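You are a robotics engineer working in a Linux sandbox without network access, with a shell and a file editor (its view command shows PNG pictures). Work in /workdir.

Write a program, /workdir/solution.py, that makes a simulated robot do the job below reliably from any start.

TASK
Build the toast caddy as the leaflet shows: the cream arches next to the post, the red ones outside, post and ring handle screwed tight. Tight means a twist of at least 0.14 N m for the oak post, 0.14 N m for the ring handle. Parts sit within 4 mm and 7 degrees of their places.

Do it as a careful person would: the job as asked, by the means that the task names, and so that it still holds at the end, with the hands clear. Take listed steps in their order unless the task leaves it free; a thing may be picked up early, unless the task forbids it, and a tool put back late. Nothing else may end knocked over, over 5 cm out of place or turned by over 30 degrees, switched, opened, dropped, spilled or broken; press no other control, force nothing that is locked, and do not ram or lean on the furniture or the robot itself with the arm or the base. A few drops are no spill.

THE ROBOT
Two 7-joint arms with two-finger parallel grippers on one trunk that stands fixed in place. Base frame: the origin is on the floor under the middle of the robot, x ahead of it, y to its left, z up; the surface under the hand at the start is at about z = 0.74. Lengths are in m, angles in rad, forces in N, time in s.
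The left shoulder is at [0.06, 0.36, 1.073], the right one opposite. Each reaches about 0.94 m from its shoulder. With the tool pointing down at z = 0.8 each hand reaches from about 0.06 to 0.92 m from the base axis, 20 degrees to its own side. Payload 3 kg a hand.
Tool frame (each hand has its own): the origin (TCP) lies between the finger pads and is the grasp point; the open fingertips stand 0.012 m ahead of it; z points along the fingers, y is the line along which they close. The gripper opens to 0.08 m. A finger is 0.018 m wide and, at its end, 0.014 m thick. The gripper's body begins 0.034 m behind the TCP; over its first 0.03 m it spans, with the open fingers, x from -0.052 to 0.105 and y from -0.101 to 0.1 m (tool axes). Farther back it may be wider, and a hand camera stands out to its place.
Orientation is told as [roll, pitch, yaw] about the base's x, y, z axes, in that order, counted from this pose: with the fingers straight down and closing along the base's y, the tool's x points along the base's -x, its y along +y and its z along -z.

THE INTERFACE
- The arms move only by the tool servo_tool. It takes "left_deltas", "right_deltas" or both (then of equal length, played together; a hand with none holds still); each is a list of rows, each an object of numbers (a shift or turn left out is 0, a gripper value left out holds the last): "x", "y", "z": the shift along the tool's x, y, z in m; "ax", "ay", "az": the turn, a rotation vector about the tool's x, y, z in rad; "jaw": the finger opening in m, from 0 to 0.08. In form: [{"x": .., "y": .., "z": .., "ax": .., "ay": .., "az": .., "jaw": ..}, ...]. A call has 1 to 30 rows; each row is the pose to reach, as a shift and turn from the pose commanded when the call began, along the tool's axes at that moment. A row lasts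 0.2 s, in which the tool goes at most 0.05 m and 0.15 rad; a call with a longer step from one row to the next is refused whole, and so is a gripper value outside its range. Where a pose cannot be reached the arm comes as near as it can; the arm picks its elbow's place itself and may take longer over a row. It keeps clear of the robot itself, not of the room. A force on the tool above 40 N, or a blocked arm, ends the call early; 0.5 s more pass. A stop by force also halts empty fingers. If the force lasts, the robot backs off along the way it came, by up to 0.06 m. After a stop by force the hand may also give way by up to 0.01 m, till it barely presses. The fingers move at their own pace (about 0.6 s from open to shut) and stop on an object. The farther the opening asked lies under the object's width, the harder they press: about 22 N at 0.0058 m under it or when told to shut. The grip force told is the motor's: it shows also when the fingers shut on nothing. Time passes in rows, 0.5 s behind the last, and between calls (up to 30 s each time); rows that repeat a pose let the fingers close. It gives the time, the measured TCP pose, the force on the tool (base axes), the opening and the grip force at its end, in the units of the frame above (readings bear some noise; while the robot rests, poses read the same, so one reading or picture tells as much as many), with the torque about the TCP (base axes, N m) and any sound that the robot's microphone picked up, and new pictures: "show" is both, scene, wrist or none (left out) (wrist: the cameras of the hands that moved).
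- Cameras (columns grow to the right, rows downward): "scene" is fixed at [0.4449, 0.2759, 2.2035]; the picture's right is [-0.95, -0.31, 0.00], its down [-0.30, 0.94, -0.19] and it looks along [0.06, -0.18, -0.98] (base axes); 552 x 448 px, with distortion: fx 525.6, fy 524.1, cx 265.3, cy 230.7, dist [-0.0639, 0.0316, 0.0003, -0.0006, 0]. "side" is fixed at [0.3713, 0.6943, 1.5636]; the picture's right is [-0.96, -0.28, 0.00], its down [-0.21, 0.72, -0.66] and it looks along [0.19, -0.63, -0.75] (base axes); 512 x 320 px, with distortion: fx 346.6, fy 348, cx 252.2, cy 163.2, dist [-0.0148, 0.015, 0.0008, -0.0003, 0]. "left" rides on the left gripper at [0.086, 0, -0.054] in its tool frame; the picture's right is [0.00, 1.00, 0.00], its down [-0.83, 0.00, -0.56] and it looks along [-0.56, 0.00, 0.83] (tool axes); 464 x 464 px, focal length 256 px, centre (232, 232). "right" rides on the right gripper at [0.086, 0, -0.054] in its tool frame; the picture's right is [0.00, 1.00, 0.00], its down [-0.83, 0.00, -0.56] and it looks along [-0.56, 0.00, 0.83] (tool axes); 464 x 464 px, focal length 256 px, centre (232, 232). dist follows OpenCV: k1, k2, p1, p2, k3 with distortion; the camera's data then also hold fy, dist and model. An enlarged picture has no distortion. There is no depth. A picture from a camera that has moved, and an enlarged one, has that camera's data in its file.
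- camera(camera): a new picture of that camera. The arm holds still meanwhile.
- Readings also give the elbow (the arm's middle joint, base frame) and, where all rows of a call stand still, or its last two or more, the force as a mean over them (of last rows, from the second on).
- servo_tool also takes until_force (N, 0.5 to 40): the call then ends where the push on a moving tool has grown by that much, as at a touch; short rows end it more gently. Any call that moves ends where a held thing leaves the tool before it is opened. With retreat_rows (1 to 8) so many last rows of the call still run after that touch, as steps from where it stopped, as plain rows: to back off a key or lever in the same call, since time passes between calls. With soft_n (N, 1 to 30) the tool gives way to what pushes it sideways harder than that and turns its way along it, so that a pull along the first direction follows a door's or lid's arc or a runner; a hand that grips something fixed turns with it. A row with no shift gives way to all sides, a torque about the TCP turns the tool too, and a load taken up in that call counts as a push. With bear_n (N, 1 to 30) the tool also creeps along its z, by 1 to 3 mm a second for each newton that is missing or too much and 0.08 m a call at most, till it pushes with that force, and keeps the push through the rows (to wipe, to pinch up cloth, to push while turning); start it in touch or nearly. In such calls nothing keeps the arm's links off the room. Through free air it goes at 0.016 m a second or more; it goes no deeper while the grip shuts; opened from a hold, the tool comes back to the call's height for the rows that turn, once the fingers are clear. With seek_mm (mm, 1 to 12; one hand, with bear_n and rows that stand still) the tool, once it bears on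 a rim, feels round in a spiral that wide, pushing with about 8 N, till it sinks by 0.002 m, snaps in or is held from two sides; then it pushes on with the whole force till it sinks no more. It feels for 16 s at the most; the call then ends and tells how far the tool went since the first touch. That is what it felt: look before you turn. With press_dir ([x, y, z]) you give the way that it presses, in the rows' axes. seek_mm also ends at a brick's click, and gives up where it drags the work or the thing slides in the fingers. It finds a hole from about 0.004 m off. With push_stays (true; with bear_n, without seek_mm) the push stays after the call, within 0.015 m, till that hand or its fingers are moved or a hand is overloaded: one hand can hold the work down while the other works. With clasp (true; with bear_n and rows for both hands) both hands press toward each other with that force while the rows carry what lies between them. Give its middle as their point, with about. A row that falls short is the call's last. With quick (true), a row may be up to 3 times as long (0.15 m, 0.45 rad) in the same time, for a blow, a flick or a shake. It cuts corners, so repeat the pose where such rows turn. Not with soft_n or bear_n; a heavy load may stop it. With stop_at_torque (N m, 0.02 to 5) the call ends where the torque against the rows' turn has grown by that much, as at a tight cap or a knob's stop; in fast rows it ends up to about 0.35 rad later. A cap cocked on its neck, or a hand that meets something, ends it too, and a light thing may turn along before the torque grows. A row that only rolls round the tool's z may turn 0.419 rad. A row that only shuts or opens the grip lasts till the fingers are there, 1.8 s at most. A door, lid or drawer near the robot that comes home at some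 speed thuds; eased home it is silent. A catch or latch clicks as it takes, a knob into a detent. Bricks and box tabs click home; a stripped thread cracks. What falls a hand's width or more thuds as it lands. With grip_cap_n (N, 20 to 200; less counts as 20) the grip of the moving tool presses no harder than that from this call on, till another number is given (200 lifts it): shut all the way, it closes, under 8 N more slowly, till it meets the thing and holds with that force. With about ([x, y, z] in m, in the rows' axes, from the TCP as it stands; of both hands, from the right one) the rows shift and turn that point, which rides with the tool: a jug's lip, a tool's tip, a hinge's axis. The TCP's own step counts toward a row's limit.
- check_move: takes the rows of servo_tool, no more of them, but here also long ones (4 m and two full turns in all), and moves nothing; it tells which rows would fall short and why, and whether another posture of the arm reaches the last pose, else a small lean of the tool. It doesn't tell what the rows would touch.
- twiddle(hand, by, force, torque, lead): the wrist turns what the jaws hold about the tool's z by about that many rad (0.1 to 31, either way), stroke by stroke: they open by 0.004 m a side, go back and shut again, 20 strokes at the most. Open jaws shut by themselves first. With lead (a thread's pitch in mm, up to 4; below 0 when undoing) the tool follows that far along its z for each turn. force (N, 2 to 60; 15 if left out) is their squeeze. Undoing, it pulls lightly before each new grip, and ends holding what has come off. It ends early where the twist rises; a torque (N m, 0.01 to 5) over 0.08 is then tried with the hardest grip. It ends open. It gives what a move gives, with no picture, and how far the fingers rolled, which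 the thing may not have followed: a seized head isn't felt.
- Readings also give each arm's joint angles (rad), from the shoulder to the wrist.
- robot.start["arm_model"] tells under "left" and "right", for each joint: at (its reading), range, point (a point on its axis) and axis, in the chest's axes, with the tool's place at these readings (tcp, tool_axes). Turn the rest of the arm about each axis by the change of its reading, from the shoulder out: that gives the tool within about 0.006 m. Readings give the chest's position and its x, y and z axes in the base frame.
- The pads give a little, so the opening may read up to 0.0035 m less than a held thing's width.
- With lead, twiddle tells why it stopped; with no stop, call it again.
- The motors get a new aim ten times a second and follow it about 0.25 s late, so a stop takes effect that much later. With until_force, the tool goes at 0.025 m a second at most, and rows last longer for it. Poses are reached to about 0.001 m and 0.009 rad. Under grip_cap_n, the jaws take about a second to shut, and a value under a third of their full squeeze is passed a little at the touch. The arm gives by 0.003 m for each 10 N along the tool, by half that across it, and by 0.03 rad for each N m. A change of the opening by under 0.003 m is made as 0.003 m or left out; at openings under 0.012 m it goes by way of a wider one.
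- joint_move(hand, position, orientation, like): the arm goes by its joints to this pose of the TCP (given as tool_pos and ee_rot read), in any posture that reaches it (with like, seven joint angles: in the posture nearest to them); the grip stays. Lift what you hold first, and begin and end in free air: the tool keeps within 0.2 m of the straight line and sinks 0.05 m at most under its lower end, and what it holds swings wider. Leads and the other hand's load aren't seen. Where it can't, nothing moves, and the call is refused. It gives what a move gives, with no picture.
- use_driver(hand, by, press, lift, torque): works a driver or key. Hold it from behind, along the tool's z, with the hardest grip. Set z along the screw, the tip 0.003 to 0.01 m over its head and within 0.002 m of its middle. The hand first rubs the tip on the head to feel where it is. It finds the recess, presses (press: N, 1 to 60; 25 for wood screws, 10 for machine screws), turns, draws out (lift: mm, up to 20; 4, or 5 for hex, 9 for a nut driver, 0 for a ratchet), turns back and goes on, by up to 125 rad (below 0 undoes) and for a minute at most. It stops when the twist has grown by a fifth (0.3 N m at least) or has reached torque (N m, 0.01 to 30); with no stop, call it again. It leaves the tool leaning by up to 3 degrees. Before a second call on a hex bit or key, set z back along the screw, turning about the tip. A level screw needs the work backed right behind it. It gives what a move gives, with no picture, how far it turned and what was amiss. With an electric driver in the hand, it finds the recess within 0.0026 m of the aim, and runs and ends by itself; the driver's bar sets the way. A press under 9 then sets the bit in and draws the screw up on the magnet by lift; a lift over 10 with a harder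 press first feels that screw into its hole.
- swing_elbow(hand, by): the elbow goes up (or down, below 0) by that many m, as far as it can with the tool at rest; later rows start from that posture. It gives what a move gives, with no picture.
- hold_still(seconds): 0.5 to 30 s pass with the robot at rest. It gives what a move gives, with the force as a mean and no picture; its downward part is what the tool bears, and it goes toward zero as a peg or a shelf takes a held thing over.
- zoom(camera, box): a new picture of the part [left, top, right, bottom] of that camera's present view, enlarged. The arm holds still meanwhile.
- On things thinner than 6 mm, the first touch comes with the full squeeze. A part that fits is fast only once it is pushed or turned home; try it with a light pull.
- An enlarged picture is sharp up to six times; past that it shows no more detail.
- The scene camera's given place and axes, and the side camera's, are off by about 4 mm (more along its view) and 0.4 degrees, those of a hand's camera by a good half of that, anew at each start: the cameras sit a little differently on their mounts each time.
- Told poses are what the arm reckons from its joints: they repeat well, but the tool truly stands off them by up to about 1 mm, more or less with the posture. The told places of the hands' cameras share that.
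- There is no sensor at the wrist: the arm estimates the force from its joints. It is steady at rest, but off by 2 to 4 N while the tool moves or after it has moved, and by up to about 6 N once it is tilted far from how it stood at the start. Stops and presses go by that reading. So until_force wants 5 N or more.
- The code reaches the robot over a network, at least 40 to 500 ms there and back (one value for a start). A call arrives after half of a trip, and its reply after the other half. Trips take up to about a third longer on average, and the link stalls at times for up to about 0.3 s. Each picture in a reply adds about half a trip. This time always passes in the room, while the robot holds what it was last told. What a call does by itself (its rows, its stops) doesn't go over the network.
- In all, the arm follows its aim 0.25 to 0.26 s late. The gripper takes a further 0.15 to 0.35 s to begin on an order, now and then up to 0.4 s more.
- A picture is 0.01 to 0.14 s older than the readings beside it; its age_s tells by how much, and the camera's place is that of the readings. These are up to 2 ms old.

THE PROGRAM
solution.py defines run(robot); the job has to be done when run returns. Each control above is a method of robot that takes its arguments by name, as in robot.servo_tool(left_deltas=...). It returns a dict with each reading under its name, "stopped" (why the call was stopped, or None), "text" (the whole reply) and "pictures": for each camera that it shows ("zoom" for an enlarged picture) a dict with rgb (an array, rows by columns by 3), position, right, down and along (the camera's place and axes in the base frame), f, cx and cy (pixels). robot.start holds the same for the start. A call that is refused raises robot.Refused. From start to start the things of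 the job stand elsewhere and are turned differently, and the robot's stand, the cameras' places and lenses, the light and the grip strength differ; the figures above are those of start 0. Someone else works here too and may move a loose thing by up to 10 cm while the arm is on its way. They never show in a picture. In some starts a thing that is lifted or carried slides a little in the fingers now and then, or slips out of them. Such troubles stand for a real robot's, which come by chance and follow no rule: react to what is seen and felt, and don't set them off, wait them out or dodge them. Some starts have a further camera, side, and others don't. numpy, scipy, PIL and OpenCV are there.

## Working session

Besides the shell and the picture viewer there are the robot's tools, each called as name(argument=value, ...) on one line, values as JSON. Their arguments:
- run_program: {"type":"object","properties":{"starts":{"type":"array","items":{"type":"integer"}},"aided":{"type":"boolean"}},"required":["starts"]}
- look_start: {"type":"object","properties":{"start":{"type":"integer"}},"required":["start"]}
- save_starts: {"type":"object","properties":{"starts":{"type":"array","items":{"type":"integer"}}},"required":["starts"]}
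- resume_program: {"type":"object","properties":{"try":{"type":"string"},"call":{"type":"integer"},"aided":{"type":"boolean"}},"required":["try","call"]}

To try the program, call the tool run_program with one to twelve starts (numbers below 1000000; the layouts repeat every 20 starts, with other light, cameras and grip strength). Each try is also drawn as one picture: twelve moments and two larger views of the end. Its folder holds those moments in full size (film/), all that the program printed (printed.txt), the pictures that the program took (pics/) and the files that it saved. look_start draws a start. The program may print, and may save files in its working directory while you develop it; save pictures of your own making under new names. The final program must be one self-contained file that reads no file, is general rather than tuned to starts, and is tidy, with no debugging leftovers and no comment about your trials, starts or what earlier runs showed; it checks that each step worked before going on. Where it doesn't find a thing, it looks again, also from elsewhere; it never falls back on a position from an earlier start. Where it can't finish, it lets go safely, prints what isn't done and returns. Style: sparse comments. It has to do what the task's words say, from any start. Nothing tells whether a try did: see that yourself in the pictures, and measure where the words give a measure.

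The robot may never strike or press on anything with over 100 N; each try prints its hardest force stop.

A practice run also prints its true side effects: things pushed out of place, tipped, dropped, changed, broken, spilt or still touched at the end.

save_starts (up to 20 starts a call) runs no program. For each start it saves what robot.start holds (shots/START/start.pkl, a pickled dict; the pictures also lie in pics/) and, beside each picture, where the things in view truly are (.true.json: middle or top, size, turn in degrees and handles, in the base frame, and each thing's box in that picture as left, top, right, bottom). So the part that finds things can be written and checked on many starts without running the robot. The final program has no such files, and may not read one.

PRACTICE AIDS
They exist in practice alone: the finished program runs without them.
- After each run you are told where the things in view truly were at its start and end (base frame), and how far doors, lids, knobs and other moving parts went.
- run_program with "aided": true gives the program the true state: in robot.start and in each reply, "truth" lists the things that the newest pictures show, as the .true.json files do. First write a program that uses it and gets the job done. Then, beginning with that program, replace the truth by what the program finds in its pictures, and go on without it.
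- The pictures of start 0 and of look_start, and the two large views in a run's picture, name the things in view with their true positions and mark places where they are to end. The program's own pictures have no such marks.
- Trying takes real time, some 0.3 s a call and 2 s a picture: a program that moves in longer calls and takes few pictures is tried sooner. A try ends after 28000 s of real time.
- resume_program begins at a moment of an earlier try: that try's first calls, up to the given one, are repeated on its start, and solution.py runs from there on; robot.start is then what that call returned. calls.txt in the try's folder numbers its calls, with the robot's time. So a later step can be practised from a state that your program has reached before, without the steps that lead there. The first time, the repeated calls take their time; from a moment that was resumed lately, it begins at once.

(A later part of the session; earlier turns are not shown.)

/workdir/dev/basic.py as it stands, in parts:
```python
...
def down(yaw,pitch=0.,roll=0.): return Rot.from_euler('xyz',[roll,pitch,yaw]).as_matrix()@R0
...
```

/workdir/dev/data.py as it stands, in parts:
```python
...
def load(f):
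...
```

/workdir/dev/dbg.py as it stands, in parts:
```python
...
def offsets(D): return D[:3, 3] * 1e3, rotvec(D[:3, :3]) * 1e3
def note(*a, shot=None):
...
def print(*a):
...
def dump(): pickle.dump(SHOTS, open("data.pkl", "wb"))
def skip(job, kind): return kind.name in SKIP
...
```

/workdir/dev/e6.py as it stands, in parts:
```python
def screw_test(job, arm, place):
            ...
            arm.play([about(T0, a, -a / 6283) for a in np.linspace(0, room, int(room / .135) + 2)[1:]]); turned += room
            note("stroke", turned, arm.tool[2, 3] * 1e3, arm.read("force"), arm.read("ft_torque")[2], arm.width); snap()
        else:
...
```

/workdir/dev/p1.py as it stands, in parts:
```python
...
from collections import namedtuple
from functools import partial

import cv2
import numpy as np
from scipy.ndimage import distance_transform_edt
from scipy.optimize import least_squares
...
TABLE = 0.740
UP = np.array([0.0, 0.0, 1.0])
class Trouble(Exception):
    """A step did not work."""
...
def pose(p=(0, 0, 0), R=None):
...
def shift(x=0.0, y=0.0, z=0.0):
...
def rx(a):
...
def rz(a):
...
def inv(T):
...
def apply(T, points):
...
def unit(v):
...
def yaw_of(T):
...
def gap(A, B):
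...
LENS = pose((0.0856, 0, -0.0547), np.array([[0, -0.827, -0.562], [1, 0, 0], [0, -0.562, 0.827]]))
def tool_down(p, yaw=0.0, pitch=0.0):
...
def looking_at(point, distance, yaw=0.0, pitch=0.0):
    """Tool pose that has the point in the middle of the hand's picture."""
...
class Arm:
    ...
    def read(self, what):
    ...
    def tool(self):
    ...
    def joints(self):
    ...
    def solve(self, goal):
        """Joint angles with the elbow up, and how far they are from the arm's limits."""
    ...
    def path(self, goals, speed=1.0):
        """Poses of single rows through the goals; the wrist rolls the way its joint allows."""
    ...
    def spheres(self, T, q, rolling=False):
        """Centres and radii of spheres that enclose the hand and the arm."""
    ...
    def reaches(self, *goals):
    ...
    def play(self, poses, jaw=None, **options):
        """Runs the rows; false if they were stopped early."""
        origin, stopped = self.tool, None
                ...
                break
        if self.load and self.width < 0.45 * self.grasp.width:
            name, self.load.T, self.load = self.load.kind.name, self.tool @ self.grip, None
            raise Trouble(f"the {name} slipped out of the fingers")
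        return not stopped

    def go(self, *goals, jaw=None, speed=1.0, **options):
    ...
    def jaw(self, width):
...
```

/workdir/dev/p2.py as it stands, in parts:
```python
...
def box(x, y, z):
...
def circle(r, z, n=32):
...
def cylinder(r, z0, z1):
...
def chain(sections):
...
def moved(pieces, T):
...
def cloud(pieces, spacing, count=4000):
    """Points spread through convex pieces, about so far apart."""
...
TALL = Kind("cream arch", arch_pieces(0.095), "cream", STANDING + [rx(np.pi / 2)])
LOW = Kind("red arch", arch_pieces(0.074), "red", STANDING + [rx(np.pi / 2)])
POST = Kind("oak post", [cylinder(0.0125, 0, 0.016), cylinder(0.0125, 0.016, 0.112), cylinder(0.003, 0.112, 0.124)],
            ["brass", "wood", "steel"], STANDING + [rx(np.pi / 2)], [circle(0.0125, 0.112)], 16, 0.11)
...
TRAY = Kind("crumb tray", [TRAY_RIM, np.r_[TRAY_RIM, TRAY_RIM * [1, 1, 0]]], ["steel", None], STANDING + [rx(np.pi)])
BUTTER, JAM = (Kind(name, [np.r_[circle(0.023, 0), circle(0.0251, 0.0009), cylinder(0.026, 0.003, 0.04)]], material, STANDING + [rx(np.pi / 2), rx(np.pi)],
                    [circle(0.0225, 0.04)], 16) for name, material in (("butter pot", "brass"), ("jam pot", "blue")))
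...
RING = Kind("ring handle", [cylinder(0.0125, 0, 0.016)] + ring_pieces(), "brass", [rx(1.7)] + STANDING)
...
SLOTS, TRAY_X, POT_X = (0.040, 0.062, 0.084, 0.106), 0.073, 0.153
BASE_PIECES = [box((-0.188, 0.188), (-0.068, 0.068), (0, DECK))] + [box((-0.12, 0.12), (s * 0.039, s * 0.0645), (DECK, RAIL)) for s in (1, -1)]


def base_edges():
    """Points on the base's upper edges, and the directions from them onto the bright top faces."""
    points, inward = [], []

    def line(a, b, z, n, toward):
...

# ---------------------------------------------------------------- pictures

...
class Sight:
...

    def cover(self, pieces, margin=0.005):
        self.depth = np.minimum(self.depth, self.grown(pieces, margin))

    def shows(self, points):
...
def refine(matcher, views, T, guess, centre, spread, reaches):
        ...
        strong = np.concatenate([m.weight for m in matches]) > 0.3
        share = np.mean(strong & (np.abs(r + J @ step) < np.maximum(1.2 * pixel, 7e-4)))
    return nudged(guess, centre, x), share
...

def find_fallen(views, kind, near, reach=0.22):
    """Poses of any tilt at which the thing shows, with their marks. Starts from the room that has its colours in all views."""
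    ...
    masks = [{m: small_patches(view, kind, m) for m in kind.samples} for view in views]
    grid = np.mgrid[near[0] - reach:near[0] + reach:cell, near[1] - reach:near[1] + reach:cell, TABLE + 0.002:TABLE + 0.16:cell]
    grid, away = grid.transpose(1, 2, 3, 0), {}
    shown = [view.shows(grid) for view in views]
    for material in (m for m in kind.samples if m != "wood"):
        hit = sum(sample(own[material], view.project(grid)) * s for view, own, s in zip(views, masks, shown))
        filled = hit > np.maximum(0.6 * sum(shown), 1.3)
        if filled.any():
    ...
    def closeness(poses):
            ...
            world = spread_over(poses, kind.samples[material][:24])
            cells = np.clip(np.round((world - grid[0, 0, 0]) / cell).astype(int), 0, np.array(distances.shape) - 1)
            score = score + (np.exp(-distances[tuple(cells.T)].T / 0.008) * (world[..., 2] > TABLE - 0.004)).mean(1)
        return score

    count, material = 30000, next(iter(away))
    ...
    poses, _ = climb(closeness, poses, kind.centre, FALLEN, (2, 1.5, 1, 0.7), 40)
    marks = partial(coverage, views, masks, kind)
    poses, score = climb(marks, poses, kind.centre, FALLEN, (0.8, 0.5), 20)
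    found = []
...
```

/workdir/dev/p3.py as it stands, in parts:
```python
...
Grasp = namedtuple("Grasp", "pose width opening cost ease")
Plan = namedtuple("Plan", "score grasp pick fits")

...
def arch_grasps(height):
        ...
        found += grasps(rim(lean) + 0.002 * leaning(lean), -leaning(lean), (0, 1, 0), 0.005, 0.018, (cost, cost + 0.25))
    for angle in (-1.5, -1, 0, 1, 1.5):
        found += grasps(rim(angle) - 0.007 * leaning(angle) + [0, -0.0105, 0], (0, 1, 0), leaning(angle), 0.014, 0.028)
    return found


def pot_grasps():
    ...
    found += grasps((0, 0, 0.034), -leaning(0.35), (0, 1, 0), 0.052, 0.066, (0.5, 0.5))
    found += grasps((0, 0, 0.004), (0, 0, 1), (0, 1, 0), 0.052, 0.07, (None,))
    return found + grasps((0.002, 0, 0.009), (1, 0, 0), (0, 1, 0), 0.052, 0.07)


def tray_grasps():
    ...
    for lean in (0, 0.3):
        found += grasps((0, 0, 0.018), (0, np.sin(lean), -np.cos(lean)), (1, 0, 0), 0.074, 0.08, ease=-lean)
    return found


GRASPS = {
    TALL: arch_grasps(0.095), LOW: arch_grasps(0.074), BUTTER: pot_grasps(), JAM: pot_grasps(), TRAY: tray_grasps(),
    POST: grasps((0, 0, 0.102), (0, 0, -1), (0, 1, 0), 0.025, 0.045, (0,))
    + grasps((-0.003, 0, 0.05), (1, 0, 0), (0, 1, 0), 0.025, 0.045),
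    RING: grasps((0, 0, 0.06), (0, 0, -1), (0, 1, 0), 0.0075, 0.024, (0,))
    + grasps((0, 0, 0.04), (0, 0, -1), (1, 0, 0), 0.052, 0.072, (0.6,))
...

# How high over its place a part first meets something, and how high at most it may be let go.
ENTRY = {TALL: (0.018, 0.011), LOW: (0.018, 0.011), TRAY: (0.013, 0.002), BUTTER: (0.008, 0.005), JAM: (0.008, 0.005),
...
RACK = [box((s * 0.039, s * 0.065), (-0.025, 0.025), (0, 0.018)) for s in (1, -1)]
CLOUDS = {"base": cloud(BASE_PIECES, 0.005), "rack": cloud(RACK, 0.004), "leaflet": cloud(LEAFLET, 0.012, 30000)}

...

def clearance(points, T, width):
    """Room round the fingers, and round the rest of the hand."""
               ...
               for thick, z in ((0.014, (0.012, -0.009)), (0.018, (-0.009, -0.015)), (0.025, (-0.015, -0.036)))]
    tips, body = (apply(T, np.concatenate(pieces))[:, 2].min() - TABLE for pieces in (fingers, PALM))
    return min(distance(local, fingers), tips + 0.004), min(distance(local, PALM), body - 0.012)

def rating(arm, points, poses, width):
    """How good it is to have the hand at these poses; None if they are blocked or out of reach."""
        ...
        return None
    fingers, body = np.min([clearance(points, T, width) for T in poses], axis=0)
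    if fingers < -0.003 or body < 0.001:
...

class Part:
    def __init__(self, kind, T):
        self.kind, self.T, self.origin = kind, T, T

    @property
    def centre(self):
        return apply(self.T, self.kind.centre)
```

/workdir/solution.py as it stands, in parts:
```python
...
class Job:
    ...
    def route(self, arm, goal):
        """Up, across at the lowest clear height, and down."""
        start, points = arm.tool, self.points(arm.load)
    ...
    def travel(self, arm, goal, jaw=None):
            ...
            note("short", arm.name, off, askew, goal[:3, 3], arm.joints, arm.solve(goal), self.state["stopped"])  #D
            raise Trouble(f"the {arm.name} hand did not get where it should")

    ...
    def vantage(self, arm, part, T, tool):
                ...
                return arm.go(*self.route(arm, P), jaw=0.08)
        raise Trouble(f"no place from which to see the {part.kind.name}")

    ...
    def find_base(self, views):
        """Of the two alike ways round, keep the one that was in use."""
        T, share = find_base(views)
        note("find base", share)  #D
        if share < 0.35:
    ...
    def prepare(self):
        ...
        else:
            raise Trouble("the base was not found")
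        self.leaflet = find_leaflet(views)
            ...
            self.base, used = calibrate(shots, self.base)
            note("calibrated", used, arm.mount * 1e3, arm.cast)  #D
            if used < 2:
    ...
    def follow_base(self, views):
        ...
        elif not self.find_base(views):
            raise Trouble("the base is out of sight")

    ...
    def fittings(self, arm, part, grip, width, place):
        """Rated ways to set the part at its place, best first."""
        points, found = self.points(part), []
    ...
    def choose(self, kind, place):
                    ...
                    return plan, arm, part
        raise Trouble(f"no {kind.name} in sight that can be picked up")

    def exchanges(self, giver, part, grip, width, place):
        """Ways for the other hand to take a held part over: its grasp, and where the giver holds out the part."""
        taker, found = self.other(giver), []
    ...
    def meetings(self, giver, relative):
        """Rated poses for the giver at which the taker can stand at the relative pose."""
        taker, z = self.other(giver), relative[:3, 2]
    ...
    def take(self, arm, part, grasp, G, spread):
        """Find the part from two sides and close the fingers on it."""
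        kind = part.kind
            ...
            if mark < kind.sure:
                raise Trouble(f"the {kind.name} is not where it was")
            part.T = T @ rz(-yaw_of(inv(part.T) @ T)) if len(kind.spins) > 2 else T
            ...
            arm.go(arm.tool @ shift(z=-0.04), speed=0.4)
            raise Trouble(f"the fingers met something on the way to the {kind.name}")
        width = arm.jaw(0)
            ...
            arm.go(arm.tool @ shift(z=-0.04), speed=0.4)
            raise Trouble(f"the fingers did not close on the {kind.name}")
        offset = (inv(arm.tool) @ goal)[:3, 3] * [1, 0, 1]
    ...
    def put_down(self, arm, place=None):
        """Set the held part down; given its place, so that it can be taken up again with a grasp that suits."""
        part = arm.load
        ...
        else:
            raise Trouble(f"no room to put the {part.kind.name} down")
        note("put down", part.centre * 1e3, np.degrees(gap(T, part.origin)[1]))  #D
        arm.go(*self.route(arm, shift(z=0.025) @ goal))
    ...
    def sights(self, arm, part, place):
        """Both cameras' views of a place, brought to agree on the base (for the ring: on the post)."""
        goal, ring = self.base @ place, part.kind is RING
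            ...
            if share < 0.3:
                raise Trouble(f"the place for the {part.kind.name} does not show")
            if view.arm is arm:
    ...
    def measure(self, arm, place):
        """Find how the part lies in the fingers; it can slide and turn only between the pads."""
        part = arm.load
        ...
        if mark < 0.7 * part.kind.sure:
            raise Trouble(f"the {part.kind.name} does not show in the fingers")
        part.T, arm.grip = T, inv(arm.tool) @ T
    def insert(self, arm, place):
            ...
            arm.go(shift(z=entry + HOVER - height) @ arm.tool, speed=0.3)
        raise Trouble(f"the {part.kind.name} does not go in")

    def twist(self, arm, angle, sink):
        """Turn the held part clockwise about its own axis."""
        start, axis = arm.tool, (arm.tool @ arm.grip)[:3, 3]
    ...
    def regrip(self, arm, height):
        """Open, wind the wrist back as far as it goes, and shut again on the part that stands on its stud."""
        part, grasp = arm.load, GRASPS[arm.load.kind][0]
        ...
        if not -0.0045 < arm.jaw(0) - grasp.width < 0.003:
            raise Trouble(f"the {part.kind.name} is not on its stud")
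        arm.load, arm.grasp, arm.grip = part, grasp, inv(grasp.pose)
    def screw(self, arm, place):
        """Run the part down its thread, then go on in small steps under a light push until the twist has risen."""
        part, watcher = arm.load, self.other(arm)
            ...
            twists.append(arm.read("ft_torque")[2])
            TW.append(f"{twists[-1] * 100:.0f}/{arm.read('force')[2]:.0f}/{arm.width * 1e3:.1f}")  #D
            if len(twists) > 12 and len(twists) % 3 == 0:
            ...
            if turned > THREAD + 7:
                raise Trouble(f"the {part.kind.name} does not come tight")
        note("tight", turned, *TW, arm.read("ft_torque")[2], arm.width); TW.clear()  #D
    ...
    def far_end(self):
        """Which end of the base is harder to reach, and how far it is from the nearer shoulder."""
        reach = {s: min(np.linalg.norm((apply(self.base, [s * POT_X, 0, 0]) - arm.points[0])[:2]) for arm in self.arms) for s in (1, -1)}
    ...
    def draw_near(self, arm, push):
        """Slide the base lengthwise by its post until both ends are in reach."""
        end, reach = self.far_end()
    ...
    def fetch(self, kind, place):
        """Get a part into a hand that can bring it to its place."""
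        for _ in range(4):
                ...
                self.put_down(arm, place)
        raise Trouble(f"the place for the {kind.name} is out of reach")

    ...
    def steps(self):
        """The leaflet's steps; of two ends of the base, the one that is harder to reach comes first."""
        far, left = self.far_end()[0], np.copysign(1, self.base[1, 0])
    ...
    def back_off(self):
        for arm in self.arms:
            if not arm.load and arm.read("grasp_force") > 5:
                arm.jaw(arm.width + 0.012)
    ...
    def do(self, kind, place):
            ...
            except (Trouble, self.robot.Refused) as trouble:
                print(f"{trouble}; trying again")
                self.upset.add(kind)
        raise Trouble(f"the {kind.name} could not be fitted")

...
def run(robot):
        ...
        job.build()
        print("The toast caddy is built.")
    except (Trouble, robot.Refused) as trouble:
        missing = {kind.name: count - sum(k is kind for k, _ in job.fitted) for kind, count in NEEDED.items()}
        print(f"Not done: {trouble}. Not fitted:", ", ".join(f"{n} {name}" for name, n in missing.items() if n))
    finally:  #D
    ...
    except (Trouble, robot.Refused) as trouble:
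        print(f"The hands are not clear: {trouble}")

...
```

```bash
cd /workdir/dev; python - <<'E'
from sub import sub
# ---- p1
sub('p1.py','''        if self.load and self.width < 0.45 * self.grasp.width:
            name, self.load.T, self.load = self.load.kind.name, self.tool @ self.grip, None
            raise Trouble(f"the {name} slipped out of the fingers")
        return not stopped
''','''        if stopped and "until_force" not in options:
            raise Trouble(f"the {self.name} hand was stopped")
        return not stopped

    def feel(self):
        if self.load and self.width < 0.45 * self.grasp.width:
            part, self.load = self.load, None
            part.T = self.tool @ self.grip
            part.T[2, 3] -= part.floor - TABLE - 0.01
            raise Trouble(f"the {part.kind.name} slipped out of the fingers")
''')
sub('p1.py','"""Runs the rows; false if they were stopped early."""','"""Runs the rows; false if they ended at a touch that was felt for."""')
sub('p1.py','from functools import partial\n','from copy import copy\nfrom functools import partial\n')
sub('p1.py','import distance_transform_edt','import binary_dilation, distance_transform_edt')
# ---- p2
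sub('p2.py','''    def cover(self, pieces, margin=0.005):
        self.depth = np.minimum(self.depth, self.grown(pieces, margin))
''','''    def behind(self, pieces):
        """The same view, with these things known to stand in it."""
        other = copy(self)
        other.depth = np.minimum(self.depth, self.grown(pieces, 0.005))
        return other
''')
sub('p2.py','share = np.mean(strong & (np.abs(r + J @ step) < np.maximum(1.2 * pixel, 7e-4)))','share = np.sum(strong & (np.abs(r + J @ step) < np.maximum(1.2 * pixel, 7e-4))) / max(len(r), 25)')
sub('p2.py','def find_fallen(views, kind, near, reach=0.22):','def find_fallen(views, kind, others, near, reach=0.22):')
sub('p2.py','''    shown = [view.shows(grid) for view in views]
''','''    shown, taken = [view.shows(grid) for view in views], np.zeros(grid.shape[:3], bool)

    def cells(points):
        return tuple(np.moveaxis(np.clip(np.round((points - grid[0, 0, 0]) / cell).astype(int), 0, np.array(taken.shape) - 1), -1, 0))

    taken[cells(others)] = True
    taken = binary_dilation(taken)
''')
sub('p2.py','filled = hit > np.maximum(0.6 * sum(shown), 1.3)','filled = (hit > np.maximum(0.6 * sum(shown), 1.3)) & ~taken')
sub('p2.py','''            cells = np.clip(np.round((world - grid[0, 0, 0]) / cell).astype(int), 0, np.array(distances.shape) - 1)
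            score = score + (np.exp(-distances[tuple(cells.T)].T / 0.008) * (world[..., 2] > TABLE - 0.004)).mean(1)
        return score
''','''            score = score + (np.exp(-distances[cells(world)] / 0.008) * (world[..., 2] > TABLE - 0.004)).mean(1)
        return score

    def marks(poses):
        world = spread_over(poses, kind.cloud[::len(kind.cloud) // 40])
        return coverage(views, masks, kind, poses) * (~taken[cells(world)] & (world[..., 2] > TABLE - 0.004)).mean(1)
''')
sub('p2.py','''    marks = partial(coverage, views, masks, kind)
    poses, score = climb(marks, poses, kind.centre, FALLEN, (0.8, 0.5), 20)''','''    poses, score = climb(marks, poses, kind.centre, FALLEN, (0.8, 0.5), 20)''')
sub('p2.py','''for s in (1, -1)]


def base_edges''','''for s in (1, -1)]
POT_RINGS = [piece + [s * POT_X, 0, 0] for s in (1, -1) for piece in chain([
    apply(rz(a), box((0.0274, 0.031), (0,), (DECK, DECK + 0.008))) for a in np.linspace(0, 2 * np.pi, 17)])]
STUD = [cylinder(0.016, DECK, SEAT), cylinder(0.004, SEAT, RAIL)]


def base_edges''')
# ---- p3
sub('p3.py','''    for angle in (-1.5, -1, 0, 1, 1.5):
        found += grasps(rim(angle) - 0.007 * leaning(angle) + [0, -0.0105, 0], (0, 1, 0), leaning(angle), 0.014, 0.028)
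    return found
''','''    legs = [(np.array([s * 0.059, 0, 0.012]), s * np.pi / 2) for s in (1, -1)]
    for point, angle in [(rim(a), a) for a in (-1.5, -1.1, -0.6, 0, 0.6, 1.1, 1.5)] + legs:
        found += grasps(point - 0.007 * leaning(angle) - [0, 0.008, 0], (0, 1, 0), leaning(angle), 0.014, 0.028)
        for skew in (-0.7, 0, 0.7) if angle > 0 else ():
            found += grasps(point - 0.002 * leaning(angle), -leaning(angle + skew), (0, 1, 0), 0.005, 0.018, ease=0.3)
    return found + grasps((0.052, 0, 0.004), (0, 0, 1), (0, 1, 0), 0.005, 0.018)


def post_grasps():
    found = grasps((0, 0, 0.102), (0, 0, -1), (0, 1, 0), 0.025, 0.045, (0,))
    for z in (0.015, 0.035, 0.055, 0.08, 0.1):
        for lean in (-0.5, 0, 0.5):
            found += grasps((-0.004 - 0.007 * abs(lean), 0, z), leaning(np.pi / 2 + lean), (0, 1, 0), 0.025, 0.04,
                            ease=-abs(lean) - 10 * abs(z - 0.05))
    return found


def ring_grasps():
    found = grasps((0, 0, 0.06), (0, 0, -1), (0, 1, 0), 0.0075, 0.024, (0,))
    found += grasps((0, 0, 0.04), (0, 0, -1), (1, 0, 0), 0.052, 0.072, (0.6,))
    found += grasps((0, -0.003, 0.007), (0, 1, 0), (1, 0, 0), 0.025, 0.042)
    found += grasps((0, -0.003, 0), (0, 1, 0), (1, 0, 0), 0.025, 0.042, ease=-0.5)
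    found += grasps((0, -0.0075, 0.035), (0, 1, 0), (1, 0, 0), 0.052, 0.066, ease=-0.5)
    for angle in (-0.6, 0.6):
        found += grasps((0, -0.0075, 0.04), (0, 1, 0), leaning(np.pi / 2 + angle), 0.052, 0.066, ease=-1)
    for angle in (0.6, 0, -0.8, -1.57):
        found += grasps((0, 0, 0.005), (0, np.cos(angle), -np.sin(angle)), (1, 0, 0), 0.025, 0.042, ease=-1) if angle else []
    return found + grasps((0.02, 0, 0.04), (-1, 0, 0), (0, 1, 0), 0.0075, 0.024, ease=-1)
''')
sub('p3.py','''    for angle in (0.6, 0, -0.8, -1.57):
        found += grasps((0, 0, 0.005), (0, np.cos(angle), -np.sin(angle)), (1, 0, 0), 0.025, 0.042, ease=-1) if angle else []
''','''    for angle in (0.8, 1.57):
        found += grasps((0, 0, 0.004), (0, np.cos(angle), np.sin(angle)), (1, 0, 0), 0.025, 0.042, ease=-1)
''')
sub('p3.py','''    found += grasps((0, 0, 0.004), (0, 0, 1), (0, 1, 0), 0.052, 0.07, (None,))
    return found + grasps((0.002, 0, 0.009), (1, 0, 0), (0, 1, 0), 0.052, 0.07)
''','''    found += grasps((0, 0, 0.002), (0, 0, 1), (0, 1, 0), 0.052, 0.07, (None,))
    for z, lean in ((0.009, 0), (0.006, -0.6), (0.02, 0), (0.03, 0.6)):
        found += grasps((-0.002, 0, z), leaning(np.pi / 2 + lean), (0, 1, 0), 0.052, 0.068, ease=-abs(lean) - 20 * z)
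    return found + grasps((-0.02, 0, 0.02), (1, 0, 0), (0, 0, 1), 0.04, 0.056, ease=-1)
''')
sub('p3.py','''0.074, 0.08, ease=-lean)
    return found
''','''0.074, 0.08, ease=-lean)
    for x, lean in ((0, 0), (0.02, 0), (0.02, -0.4)):
        found += grasps((x, 0, -0.002), leaning(lean), (0, 1, 0), 0.046, 0.06)
    found += grasps((0, 0, -0.002), (0, 0, 1), (1, 0, 0), 0.074, 0.08, ease=-0.5)
    for lean in (-0.7, 0, 0.7):
        found += grasps((0.026, 0, 0.0075), -leaning(np.pi / 2 + lean), (0, 1, 0), 0.046, 0.06, ease=-0.5)
        found += grasps((0, 0.012, 0.0075), (0, -np.cos(lean), np.sin(lean)), (1, 0, 0), 0.074, 0.08, ease=-1)
    return found
''')
s=open('p3.py').read(); i=s.index('GRASPS = {'); j=s.index('# How high')
open('p3.py','w').write(s[:i]+'''GRASPS = {TALL: arch_grasps(0.095), LOW: arch_grasps(0.074), BUTTER: pot_grasps(), JAM: pot_grasps(), TRAY: tray_grasps(),
          POST: post_grasps(), RING: ring_grasps()}

'''+s[j:])
sub('p3.py','''CLOUDS = {"base": cloud(BASE_PIECES, 0.005),''','''CLOUDS = {"base": cloud(BASE_PIECES + POT_RINGS + STUD, 0.005),''')
sub('p3.py','def clearance(points, T, width):','def clearance(points, T, width, floor=TABLE):')
sub('p3.py','.min() - TABLE for pieces','.min() - floor for pieces')
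sub('p3.py','def rating(arm, points, poses, width):','def rating(arm, points, poses, width, floor=TABLE):')
sub('p3.py','clearance(points, T, width) for T in poses]','clearance(points, T, width, floor) for T in poses]')
s=open('p3.py').read(); i=s.index('class Part:')
open('p3.py','w').write(s[:i]+'''class Part:
    """A part with its pose; known is false from the first touch until it has been seen at rest again."""

    def __init__(self, kind, T):
        self.kind, self.T, self.origin = kind, T, T
        self.known, self.upset, self.tight = True, False, False
        self.turned, self.twists = 0.0, []

    @property
    def centre(self):
        return apply(self.T, self.kind.centre)

    @property
    def points(self):
        return apply(self.T, self.kind.cloud)

    @property
    def pieces(self):
        return moved(self.kind.pieces, self.T)

    @property
    def floor(self):
        return max(self.points[:, 2].min(), TABLE)


''')
E
cat > p4.py <<'E'
# ---------------------------------------------------------------- the job

NEEDED = {TALL: 4, LOW: 4, JAM: 1, BUTTER: 1, TRAY: 2, RING: 1, POST: 1}
POST_PLACE = shift(z=SEAT)
HOVER, REACH = 0.026, 0.76
LEAD, THREAD = 0.001 / (2 * np.pi), 18.4


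class Job:
    def __init__(self, robot):
        self.robot, self.state = robot, robot.start
        self.arms = [Arm(self, "left"), Arm(self, "right")]
        self.base = self.leaflet = None
        self.loose, self.fitted, self.racks, self.tried, self.views = [], [], [], [], []
        self.rng = np.random.default_rng(0)

    def call(self, name, **arguments):
        reply = getattr(self.robot, name)(**arguments)
        if "clock" in reply:
            self.state = self.robot.hold_still(seconds=1.0) if "left the tool" in (reply["stopped"] or "") else reply
            for arm in self.arms:
                arm.feel()
        return reply

    def other(self, arm):
        return self.arms[arm is self.arms[0]]

    # ---- what stands where

    def parts(self, without=None):
        return [p for p in self.loose if p is not without] + [Part(kind, self.base @ place) for kind, place in self.fitted]

    def missing(self, kind):
        return NEEDED[kind] - sum(part.kind is kind for part in self.parts())

    def points(self, without=None):
        clouds = [p.points for p in self.parts(without)] + [apply(T, CLOUDS["rack"]) for T in self.racks]
        clouds += [apply(T, CLOUDS[name]) for name, T in (("base", self.base), ("leaflet", self.leaflet)) if T is not None]
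        return np.concatenate(clouds + [np.zeros((1, 3))])

    def pieces(self, around, without=None):
        return [piece for p in self.parts(without) if np.linalg.norm(p.centre - around) < 0.3 for piece in p.pieces]

    def sits(self, part, place):
        D = inv(self.base @ place) @ part.T
        off = np.linalg.norm(apply(D, part.kind.centre) - part.kind.centre)
        if part.kind in SCREWED:
            return off < 0.005 and D[2, 2] > np.cos(0.11)
        return off < 0.0035 and D[2, 2] > np.cos(0.1) and (len(part.kind.spins) > 2 or abs(D[0, 0]) > np.cos(0.1))

    # ---- moving

    def route(self, arm, goal):
        """Up, across at the lowest clear height, and down."""
        start, points = arm.tool, self.points(arm.load)
        for height in np.arange(0.84, 1.2, 0.02):
            ends = [raised(start, height), raised(goal, height)]
            poses = [T for T in arm.path(ends, 0.6) if T[2, 3] > height - 1e-4]
            rooms = [min(clearance(points, T, 0.08)) for T in poses]
            if arm.load:
                rooms += [distance(apply(inv(T @ arm.grip), points), [arm.load.kind.cloud]) for T in poses]
                rooms += [apply(T @ arm.grip, arm.load.kind.cloud)[:, 2].min() - TABLE - 0.01 for T in poses]
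            if min(rooms) > 0.022:
                break
        return [T for T, end in zip(ends, (start, goal)) if T[2, 3] > end[2, 3] + 1e-4] + [goal]

    def travel(self, arm, goal, jaw=None):
        arm.go(*self.route(arm, goal), jaw=jaw)
        off, askew = gap(arm.tool, goal)
        if off > 0.006 or askew > 0.05:
            note("short", arm.name, off, askew, goal[:3, 3], arm.joints, arm.solve(goal), self.state["stopped"])  #D
            raise Trouble(f"the {arm.name} hand did not get where it should")

    def park(self, arm):
        if gap(arm.tool, arm.home)[0] > 0.02:
            for mover in [self.other(arm)] * (not arm.reaches(*self.route(arm, arm.home))) + [arm]:
                mover.go(*self.route(mover, mover.home))

    # ---- looking

    def look(self, arm, around=None, radius=0.0):
        if around is None:
            view = View(self.call("camera", camera=arm.name)["pictures"][arm.name], arm)
        else:
            sight = Sight(arm.tool @ LENS)
            half = int(np.clip(radius / sight.scale(around), 40, 232))
            u, v = (int(c) for c in np.clip(sight.project(around), half, 464 - half))
            reply = self.call("zoom", camera=arm.name, box=[u - half, v - half, u + half, v + half])
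            view = View(reply["pictures"]["zoom"], arm)
        other = self.other(arm)
        return view.behind(moved(hand_pieces(other.width), other.tool))

    def vantage(self, arm, part, lenses, across=None, marks=None):
        """Bring a hand's camera to see a part from another side than these lenses do.

        It should look partly along the direction across, and see the marks as well."""
        other, centre = self.other(arm), part.centre
        points, theirs = self.points(part), other.spheres(other.tool, other.joints, part.kind in SCREWED)
        blocking = self.pieces(centre, part) + moved(hand_pieces(other.width), other.tool)
        rays, options = [unit(centre - lens[:3, 3]) for lens in lenses], []
        for yaw, far, pitch in self.rng.uniform([-np.pi, 0.27, -0.3], [np.pi, 0.5, 0.4], (240, 3)):
            P = looking_at(centre, far, yaw, pitch)
            q, margin = arm.solve(P)
            room = apart(arm.spheres(P, q), theirs)
            if margin < 0.02 or room < 0.01 or min(clearance(points, P, 0.08)) < 0.025:
                continue
            sight = Sight(P @ LENS, 300, (116, 116), (232, 232)).behind(blocking)
            ray = sight.lens[:3, 2]
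            worth = sight.shows(part.points[::7]).mean() * min([0.6] + [np.linalg.norm(np.cross(ray, r)) for r in rays]) / 0.6
            if across is not None:
                worth *= 0.3 + min(abs(ray @ across), 0.55)
            if marks is not None:
                worth *= 0.3 + 0.7 * min(sight.behind(part.pieces).shows(marks).mean() / 0.5, 1)
            ease = 0.3 * min(margin, 0.4) + 2 * min(room, 0.06) - 0.03 * np.abs(q - arm.joints).max() - 0.5 * far
            options.append((worth + ease, P))
        for score, P in sorted(options, key=lambda item: -item[0])[:16]:
            if arm.reaches(*self.route(arm, P)):
                note("  vantage", len(options), score, max(o[0] for o in options))  #D
                return arm.go(*self.route(arm, P), jaw=0.08)
            if len(options) > 100 and False:  #D
                pass  #D
        raise Trouble(f"no place from which to see the {part.kind.name}")

    def look_round(self, part, radius):
        """Four views of a part from different sides, by the nearer hand."""
        arm = min(self.arms, key=lambda arm: np.linalg.norm(part.centre - arm.points[0]))
        self.park(self.other(arm))
        views = []
        for _ in range(4):
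            self.vantage(arm, part, [view.lens for view in views])
            views.append(self.look(arm, part.centre, radius))
        return views

    def overview(self, vary):
        views = []
        for arm in self.arms:
            self.park(self.other(arm))
            for x, y, pitch in ((0.38, 0.40, 0.05), (0.62, 0.40, 0.3), (0.52, 0.12, 0.3)):
                dx, dy, yaw = vary * self.rng.uniform(-1, 1, 3) * [0.06, 0.08, 0.8]
                arm.go(*self.route(arm, tool_down((x + dx, y * arm.side + dy, 1.08), yaw, pitch)), jaw=0.08)
                views.append(self.look(arm))
        return views

    def find_base(self, views):
        """Of the two alike ways round, keep the one that was in use."""
        T, share = find_base(views)
        note("find base", share)  #D
        if share < 0.35:
            return False
        self.base = T @ rz(np.pi) if self.base is not None and T[:3, 0] @ self.base[:3, 0] < 0 else T
        return True

    def follow_base(self, views, search=True):
        covered = [view.behind(self.pieces(self.base[:3, 3])) for view in views]
        T, share = fit_base(covered, self.base, reaches=(0.007, 0.004, 0.002, 0.0012))
        note("  base", (T[:3, 3] - self.base[:3, 3]) * 1e3, np.degrees(yaw_of(inv(self.base) @ T)), share)  #D
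        if share > 0.5:
            self.base = pose([*T[:2, 3], self.base[2, 3]]) @ rz(yaw_of(T))
        return share > 0.5 or search and self.find_base(views)

    def watch(self, arm):
        return self.follow_base([self.look(arm, self.base[:3, 3], 0.21)])

    def prepare(self):
        for attempt in range(4):
            views = self.overview(attempt > 0)
            for arm in self.arms:
                wood = np.concatenate([v.tint[v.mask("wood") * v.free > 0.5] for v in views if v.arm is arm])
                arm.cast = np.median(wood, axis=0) - WOOD if len(wood) else arm.cast
            if self.find_base(views[2::3]) and all(self.calibrate(arm) for arm in self.arms[::-1]):
                break
        else:
            raise Trouble("the base was not found")
        for view in views:
            view.lens, view.masks = nudged(view.told, np.zeros(3), view.arm.mount), {}
        self.leaflet = find_leaflet(views)
        self.take_stock(views, NEEDED, 1)
        self.racks = [p.T for p in self.loose if p.kind in ARCHES]

    def calibrate(self, arm):
        self.park(self.other(arm))
        views = []
        for yaw, pitch, far in ((0.9, -0.1, 0.29), (0, 0.3, 0.3), (-1.3, 0, 0.28), (-2.6, 0.1, 0.3)):
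            arm.go(*self.route(arm, looking_at(self.base[:3, 3], far, yaw * arm.side, pitch)))
            views.append(self.look(arm, self.base[:3, 3], 0.19))
        self.base, used = calibrate(views, self.base)
        note("calibrated", used, arm.mount * 1e3, arm.cast)  #D
        return used >= 2

    def hide_fixtures(self, views):
        for view in views:
            view.hide(moved(STUD, self.base) + ([] if self.leaflet is None else moved(LEAFLET, self.leaflet)))

    def take_stock(self, views, kinds, rests=None):
        """Look for the parts that are not accounted for."""
        self.views = views
        self.hide_fixtures(views)
        for kind in kinds:
            for view in views:
                view.hide([piece for part in self.parts() for piece in part.pieces], 0.004)
            found = find(views, kind, kind.rests[:rests], self.missing(kind))
            note("stock", kind.name, *((round(m, 2), apply(T, kind.centre) * 1e3, round(T[2, 2], 2)) for m, T in found))  #D
            self.loose += [Part(kind, T) for mark, T in found if mark > 0.8 * kind.sure]

    def search(self, views, part, near, reach):
        """Find a part in any pose; true if it shows."""
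        views, kind = [view.behind(self.pieces(near, part)) for view in views], part.kind
        others = np.concatenate([p.points for p in self.parts(part)] + [np.zeros((1, 3))])
        mark, T = track(views, kind, part.T, 0.5 * FALLEN)
        found = [(1.1 * mark, T)] + find_fallen(views, kind, others, near, reach)
        mark, T = max(found, key=lambda item: item[0])
        note("search", kind.name, mark, apply(T, kind.centre) * 1e3, T[:3, 2], [round(m, 2) for m, _ in found], shot=(views, kind, T)); keep(self, views, part, near, T)  #D
        part.T, part.known, part.upset = T, True, True
        return mark > kind.sure

    def locate(self, part):
        views = self.look_round(part, 0.17)
        self.follow_base(views, search=False)
        self.hide_fixtures(views)
        if not self.search(views, part, part.centre, 0.22):
            self.loose.remove(part)

    def survey(self, kind):
        """Look over the whole table for a lost part, then closely where it seems to be."""
        views, before = self.overview(True), list(self.loose)
        self.follow_base(views[2::3])
        self.take_stock([copy(view) for view in views], [kind])
        if self.missing(kind):
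            part = Part(kind, self.base)
            self.hide_fixtures(views)
            self.search(views, part, np.array([0.6, 0, TABLE]), np.array([0.36, 0.7]))
            self.loose.append(part)
        for part in [p for p in self.loose if p not in before]:
            self.locate(part)

    # ---- choosing grasps

    def fittings(self, arm, part, grip, width, place):
        """Rated ways to set the part at its place, best first."""
        points, found = self.points(part), []
        for spin in part.kind.spins:
            T = shift(z=ENTRY[part.kind][1] - 0.002) @ self.base @ place @ spin @ inv(grip)
            score = rating(arm, points, [T, shift(z=0.03) @ T], width + 0.003)
            if score is not None and part.kind in SCREWED:
                score += 0.3 * min(arm.solve(T)[0][6] - arm.limits[6, 0] - 4, 0)
            if score is not None:
                found.append((score, place @ spin))
        return sorted(found, key=lambda item: -item[0])

    def plans(self, arm, part, place):
        """Ways to pick the part up; those that need no hand-over count for more."""
        points, floor, found = self.points(part), part.floor, []
        for grasp in GRASPS[part.kind] if part.centre[1] * arm.side > -0.15 else ():
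            picks = [(rating(arm, points, [part.T @ G, part.T @ G @ shift(z=-0.04)], grasp.opening, floor), G)
                     for G in (spin @ grasp.pose for spin in part.kind.spins)]
            picks = sorted([(score, G) for score, G in picks if score is not None], key=lambda item: -item[0])[:4]
            fits = self.fittings(arm, part, inv(grasp.pose), grasp.width, place) if picks and grasp.cost is not None else []
            for score, G in picks:
                score = min(score, fits[0][0]) + 0.3 * (score + fits[0][0]) - grasp.cost if fits else score + grasp.ease - 4
                score -= sum(np.linalg.norm(apply(part.T, G[:3, 3]) - point) < 0.005 for point in self.tried)
                score -= np.linalg.norm((self.base @ place)[:3, 3] - arm.points[0])
                found.append(Plan(score + self.rng.normal(0, 0.02), arm, part, grasp, G, bool(fits)))
        return found

    def choose(self, kind, place):
        """A part that has fallen goes first, as it may be in the way."""
        for upset in (True, False):
            parts = [p for p in self.loose if p.kind is kind and p.upset == upset]
            plans = sorted((plan for p in parts for arm in self.arms for plan in self.plans(arm, p, place)), key=lambda plan: -plan.score)
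            for direct in (True, False):
                for plan in (plan for plan in plans[:40] if plan.score > plans[0].score - (1.5 if upset else 9)):
                    arm, T = plan.arm, plan.part.T @ plan.pick
                    if direct and not plan.fits and not self.exchanges(arm, plan.part, inv(plan.pick), plan.grasp.width, place):
                        continue
                    self.park(self.other(arm))
                    if arm.reaches(*self.route(arm, T @ shift(z=-0.04)), T):
                        note("chose", arm.name, kind.name, plan.part.centre * 1e3, plan.score, plan.fits, direct, [g is plan.grasp for g in GRASPS[kind]].index(True), len(plans))  #D
                        return plan
        for part in self.loose:
            part.known &= part.kind is not kind
        raise Trouble(f"no {kind.name} in sight that can be picked up")

    def exchanges(self, giver, part, grip, width, place):
        """Ways for the other hand to take a held part over: its grasp, and where the giver holds out the part."""
        taker, found = self.other(giver), []
        hand = apply(inv(grip), cloud(hand_pieces(width + 0.012), 0.006, 300))
        for grasp in (g for g in GRASPS[part.kind] if g.cost is not None):
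            rooms = [(min(distance(apply(inv(G @ shift(z=-back)), hand), hand_pieces(grasp.opening)) for back in (0, 0.02, 0.04)), G)
                     for G in (spin @ grasp.pose for spin in part.kind.spins)]
            rooms = [(room, G) for room, G in rooms if room > 0.004]
            if rooms and self.fittings(taker, part, inv(grasp.pose), grasp.width, place):
                found += [(score + 40 * room - grasp.cost, grasp, G, T) for room, G in rooms for score, T in self.meetings(giver, grip @ G)]
        return sorted(found, key=lambda item: -item[0])

    def meetings(self, giver, relative):
        """Rated poses for the giver at which the taker can stand at the relative pose."""
        taker, z = self.other(giver), relative[:3, 2]
        between, across = unit(UP + z + [1e-3, 0, 0]), unit(UP - z)
        across = unit(across - between * (across @ between))
        own = pose(R=np.c_[np.cross(across, between), across, between])
        for yaw in (-0.5, 0, 0.5):
            for roll in (-0.25, 0, 0.25):
                T = tool_down((0.45, 0, 1.03), yaw + np.pi * (giver.side > 0)) @ rx(roll) @ inv(own)
                margin = min(giver.solve(T)[1], taker.solve(T @ relative)[1])
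                if margin > 0:
                    yield min(margin, 0.5) - 0.2 * (T @ relative)[2, 2], T

    # ---- picking up and putting down

    def take(self, arm, part, grasp, G, spread):
        """Find the part from two sides and close the fingers on it."""
        kind, views, part.known = part.kind, [], False
        self.vantage(arm, part, [part.T @ G @ shift(z=-0.04) @ LENS], (part.T @ G)[:3, 1])
        for step in range(2):
            views.append(self.look(arm, part.centre, kind.radius + 0.035).behind(self.pieces(part.centre, part)))
            mark, T = track(views, kind, part.T, spread)
            if step:
                mark = min(mark, 2 * track(views[1:], kind, T, 0.1 * spread)[0])
            note("see", mark, (apply(T, kind.centre) - part.centre) * 1e3, np.degrees(gap(T, part.T)[1]), shot=(views, kind, T))  #D
            if mark < kind.sure:
                raise Trouble(f"the {kind.name} is not where it was")
            part.T = T @ rz(-yaw_of(inv(part.T) @ T)) if len(kind.spins) > 2 else T
            if not step:
                self.approach(arm, part.T @ G @ shift(z=-0.04), grasp.opening)
        goal = part.T @ G
        self.tried.append(goal[:3, 3])
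        arm.go(goal @ shift(z=-0.03), goal, until_force=7)
        if gap(arm.tool, goal)[0] > 0.005:
            arm.go(arm.tool @ shift(z=-0.04), speed=0.4)
            raise Trouble(f"the fingers met something on the way to the {kind.name}")
        width = arm.jaw(0)
        note("grip", width, gap(arm.tool, goal)[0] * 1e3, self.state["stopped"])  #D
        if not -0.0045 < width - grasp.width < 0.002 or width < 0.0025:
            arm.jaw(max(grasp.opening, width + 0.006))
            arm.go(arm.tool @ shift(z=-0.04), speed=0.4)
            raise Trouble(f"the fingers did not close on the {kind.name}")
        offset = (inv(arm.tool) @ goal)[:3, 3] * [1, 0, 1]
        arm.load, arm.grasp, arm.grip = part, grasp, pose(offset) @ inv(G)
        self.tried.pop()

    def approach(self, arm, goal, opening):
        if self.other(arm).load:
            arm.go(goal @ shift(z=-0.08), goal, jaw=opening)
        else:
            self.travel(arm, goal, opening)

    def grab(self, kind, place):
        _, arm, part, grasp, G, _ = self.choose(kind, place)
        self.take(arm, part, grasp, G, FALLEN if part.upset else slack(kind, part.T))
        part.origin = part.T
        return arm

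    def pick(self, kind, place):
        arm = self.grab(kind, place)
        if not arm.go(shift(z=0.025) @ arm.tool, until_force=15):
            self.tried.append(apply(arm.load.T, inv(arm.grip)[:3, 3]))
            self.let_go(arm)
            raise Trouble(f"the {kind.name} is caught on something")
        return arm

    def spots(self, arm):
        """Poses for putting the held part down: turned on the spot where it stood, or on bare table."""
        part, kind, points = arm.load, arm.load.kind, self.points(arm.load)
        grid = np.mgrid[0.3:0.82:0.035, -0.63:0.64:0.035, TABLE:TABLE + 1].reshape(3, -1).T
        discs = grid[:, None] + np.r_[circle(0.5, 0, 6), circle(1, 0, 12)] * (kind.radius + 0.015)
        bare = np.any([np.all(v.shows(discs) & (sample(v.mask("wood"), v.project(discs)) > 0.5), axis=1) for v in self.views], axis=0)
        tall, home = points[points[:, 2] > TABLE + 0.04][::5, :2], apply(part.origin, kind.centre)
        spots = sorted(grid[bare], key=lambda p: np.linalg.norm(p - home) - 3 * np.linalg.norm(tall - p[:2], axis=1).min(initial=0.13))
        rest = min((r @ spin for r in kind.rests for spin in kind.spins), key=lambda R: (R @ inv(arm.grip))[2, 2])
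        rest = rz(yaw_of(part.origin @ inv(arm.grip)) - yaw_of(rest @ inv(arm.grip))) @ rest
        for spot in [np.array([*home[:2], TABLE + 0.008])] * (kind is TRAY and not part.upset) + spots:
            for yaw in (0, 1.57, -1.57, 0.8, -0.8):
                T = pose(spot) @ rz(yaw) @ rest @ pose(-kind.centre)
                T[2, 3] += spot[2] - apply(T, kind.cloud)[:, 2].min()
                if distance(apply(inv(T), points), [kind.cloud]) > 0.008:
                    yield T

    def put_down(self, arm, place=None):
        """Set the held part down; given its place, so that it can be taken up again with a grasp that suits."""
        part = arm.load
        points = self.points(part)
        self.park(self.other(arm))
        for _, T in zip(range(200), self.spots(arm)):
            part.T, goal = T, T @ inv(arm.grip)
            if rating(arm, points, [goal, shift(z=0.04) @ goal], arm.width + 0.008) is None:
                continue
            if place is not None and T[2, 2] > 0.9 and not any(p.fits and p.score > 1.8 for a in self.arms for p in self.plans(a, part, place)):
                continue
            if arm.reaches(*self.route(arm, goal)):
                break
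        else:
            raise Trouble(f"no room to put the {part.kind.name} down")
        note("put down", part.centre * 1e3, np.degrees(gap(T, part.origin)[1]))  #D
        arm.go(*self.route(arm, shift(z=0.025) @ goal))
        arm.go(shift(z=-0.011) @ goal, speed=0.04, until_force=6)
        self.let_go(arm)
        part.known = part.upset = True

    def let_go(self, arm):
        part, width = arm.load, arm.width
        part.T, arm.load = arm.tool @ arm.grip, None
        points = self.points(part)
        arm.jaw(width + next((more for more in (0.016, 0.008) if clearance(points, arm.tool, width + more)[0] > 0.002), 0.0035))
        arm.go(arm.tool @ shift(z=-0.02), speed=0.25)
        arm.go(arm.tool @ shift(z=-0.025))

    def hand_over(self, giver, place):
        taker, part = self.other(giver), giver.load
        self.park(taker)
        for _, grasp, G, T in self.exchanges(giver, part, giver.grip, giver.grasp.width, place)[:10]:
            if giver.reaches(*self.route(giver, T)):
                break
        else:
            return self.put_down(giver, place)
        self.travel(giver, T)
        part.T = giver.tool @ giver.grip
        note("hand over", [g is grasp for g in GRASPS[part.kind]].index(True))  #D
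        self.take(taker, part, grasp, G, FALLEN)
        giver.load = None
        giver.jaw(giver.width + 0.016)
        giver.go(giver.tool @ shift(z=-0.03), speed=0.3)
        giver.go(giver.tool @ shift(z=-0.08))
        self.park(giver)

    def fetch(self, kind, place):
        """Get a part into a hand that can bring it to its place."""
        for _ in range(5):
            arm = next((a for a in self.arms if a.load), None) or self.pick(kind, place)
            self.park(self.other(arm))
            fits = self.fittings(arm, arm.load, arm.grip, arm.width, place) if arm.grasp.cost is not None else []
            for _, spun in fits[:6]:
                if arm.reaches(*self.route(arm, self.base @ spun @ inv(arm.grip))):
                    return arm, spun
            self.hand_over(arm, place)
        raise Trouble(f"the place for the {kind.name} is out of reach")

    # ---- fitting

    def sights(self, arm, part, place):
        """Both cameras' views of a place, brought to agree on the base (for the ring: on the post)."""
        ring = part.kind is RING
        around, anchor = apply(self.base @ place, [0, 0, 0.02 if ring else 0.03]), POST_PLACE if ring else np.eye(4)
        views, anchored = [self.look(a, around, 0.055 if ring else 0.1) for a in (arm, self.other(arm))], False
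        for view in views:
            was = self.base @ anchor
            if ring:
                T, share = fit_thing([view.behind(part.pieces)], POST, was, (0.003, 0.003, 0.001, 0.003, 0.003, 0.001))
            else:
                T, share = fit_base([view.behind(self.pieces(around))], was, (0.003, 0.003, 0.001, 0.002, 0.002, 0.01))
            note("   anchor", (T[:3, 3] - was[:3, 3]) * 1e3, share, shot=([view], POST if ring else None, T))  #D
            if share > 0.3 and anchored:
                view.lens = was @ inv(T) @ view.lens
            elif share > 0.3:
                self.base, anchored = T @ inv(anchor), True
        if not anchored:
            raise Trouble(f"the place for the {part.kind.name} does not show")
        return [view.behind(self.pieces(around, part)) for view in views]

    def measure(self, arm, place):
        """Find how the part lies in the fingers; it can slide and turn only between the pads."""
        part = arm.load
        part.T = arm.tool @ arm.grip
        views = self.sights(arm, part, place)
        self.hide_fixtures(views if part.kind is POST else [])
        closing = np.abs(arm.grip[1, :3]) > 0.7
        spread = np.r_[np.where(closing, 0.001, 0.004), np.where(closing, 0.02 if part.kind is POST else 0.07, 0.008)]
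        mark, T = track(views, part.kind, part.T, spread, inv(arm.grip)[:3, 3])
        if mark < 1.5 * part.kind.sure:
            mark, T = max((mark, T), track(views, part.kind, part.T, 2.5 * spread, inv(arm.grip)[:3, 3]), key=lambda item: item[0])
        note("held", mark, "slid", *offsets(inv(part.T) @ T), "at", *offsets(inv(self.base @ place) @ T), shot=(views, part.kind, T))  #D
        if mark < 0.7 * part.kind.sure:
            raise Trouble(f"the {part.kind.name} does not show in the fingers")
        part.T, arm.grip = T, inv(arm.tool) @ T

    def insert(self, arm, place):
        part = arm.load
        entry, enough = ENTRY[part.kind]

        def over(height):
            return self.base @ place @ shift(z=height) @ inv(arm.grip)

        route = self.route(arm, over(entry + HOVER))
        arm.go(*route[:-1], raised(route[-1], route[0][2, 3]))
        part.T = arm.tool @ arm.grip
        self.watch(arm)
        if not arm.go(raised(over(entry + HOVER), arm.tool[2, 3]), over(entry + HOVER), until_force=10):
            arm.go(shift(z=0.03) @ arm.tool, speed=0.3)
            raise Trouble(f"something is in the way of the {part.kind.name}")
        part.T = arm.tool @ arm.grip
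        edges = apply(self.base, BASE_POINTS[np.linalg.norm(BASE_POINTS[:, :2] - place[:2, 3], axis=1) < 0.1])
        self.vantage(self.other(arm), part, [arm.tool @ LENS], arm.tool[:3, 1], None if part.kind is RING else edges)
        for attempt in range(8):
            self.measure(arm, place)
            aside = shift(*0.00065 * np.sqrt(attempt) * leaning(2.4 * attempt)[::2])
            points = self.points(part)
            depths = (-0.002, 0.002, 0.005, 0.008) if part.kind in ARCHES else (-0.002,)
            depth = next((h for h in depths if clearance(points, over(h), arm.width + 0.003)[0] > 0), depths[-1])
            if arm.go(over(entry + 0.012), over(entry + 0.003), speed=0.3, until_force=9):
                arm.play([aside @ over(h) for h in [entry + 0.002] * 2 + [*np.arange(entry, depth - 1e-4, -0.001)]], until_force=6)
            height = (inv(self.base @ place) @ arm.tool @ arm.grip)[2, 3]
            note("lowered", depth * 1e3, *offsets(inv(self.base @ place) @ arm.tool @ arm.grip), bool(self.state["stopped"]))  #D
            if height < enough:
                return
            arm.go(shift(z=entry + HOVER - height) @ arm.tool, speed=0.3)
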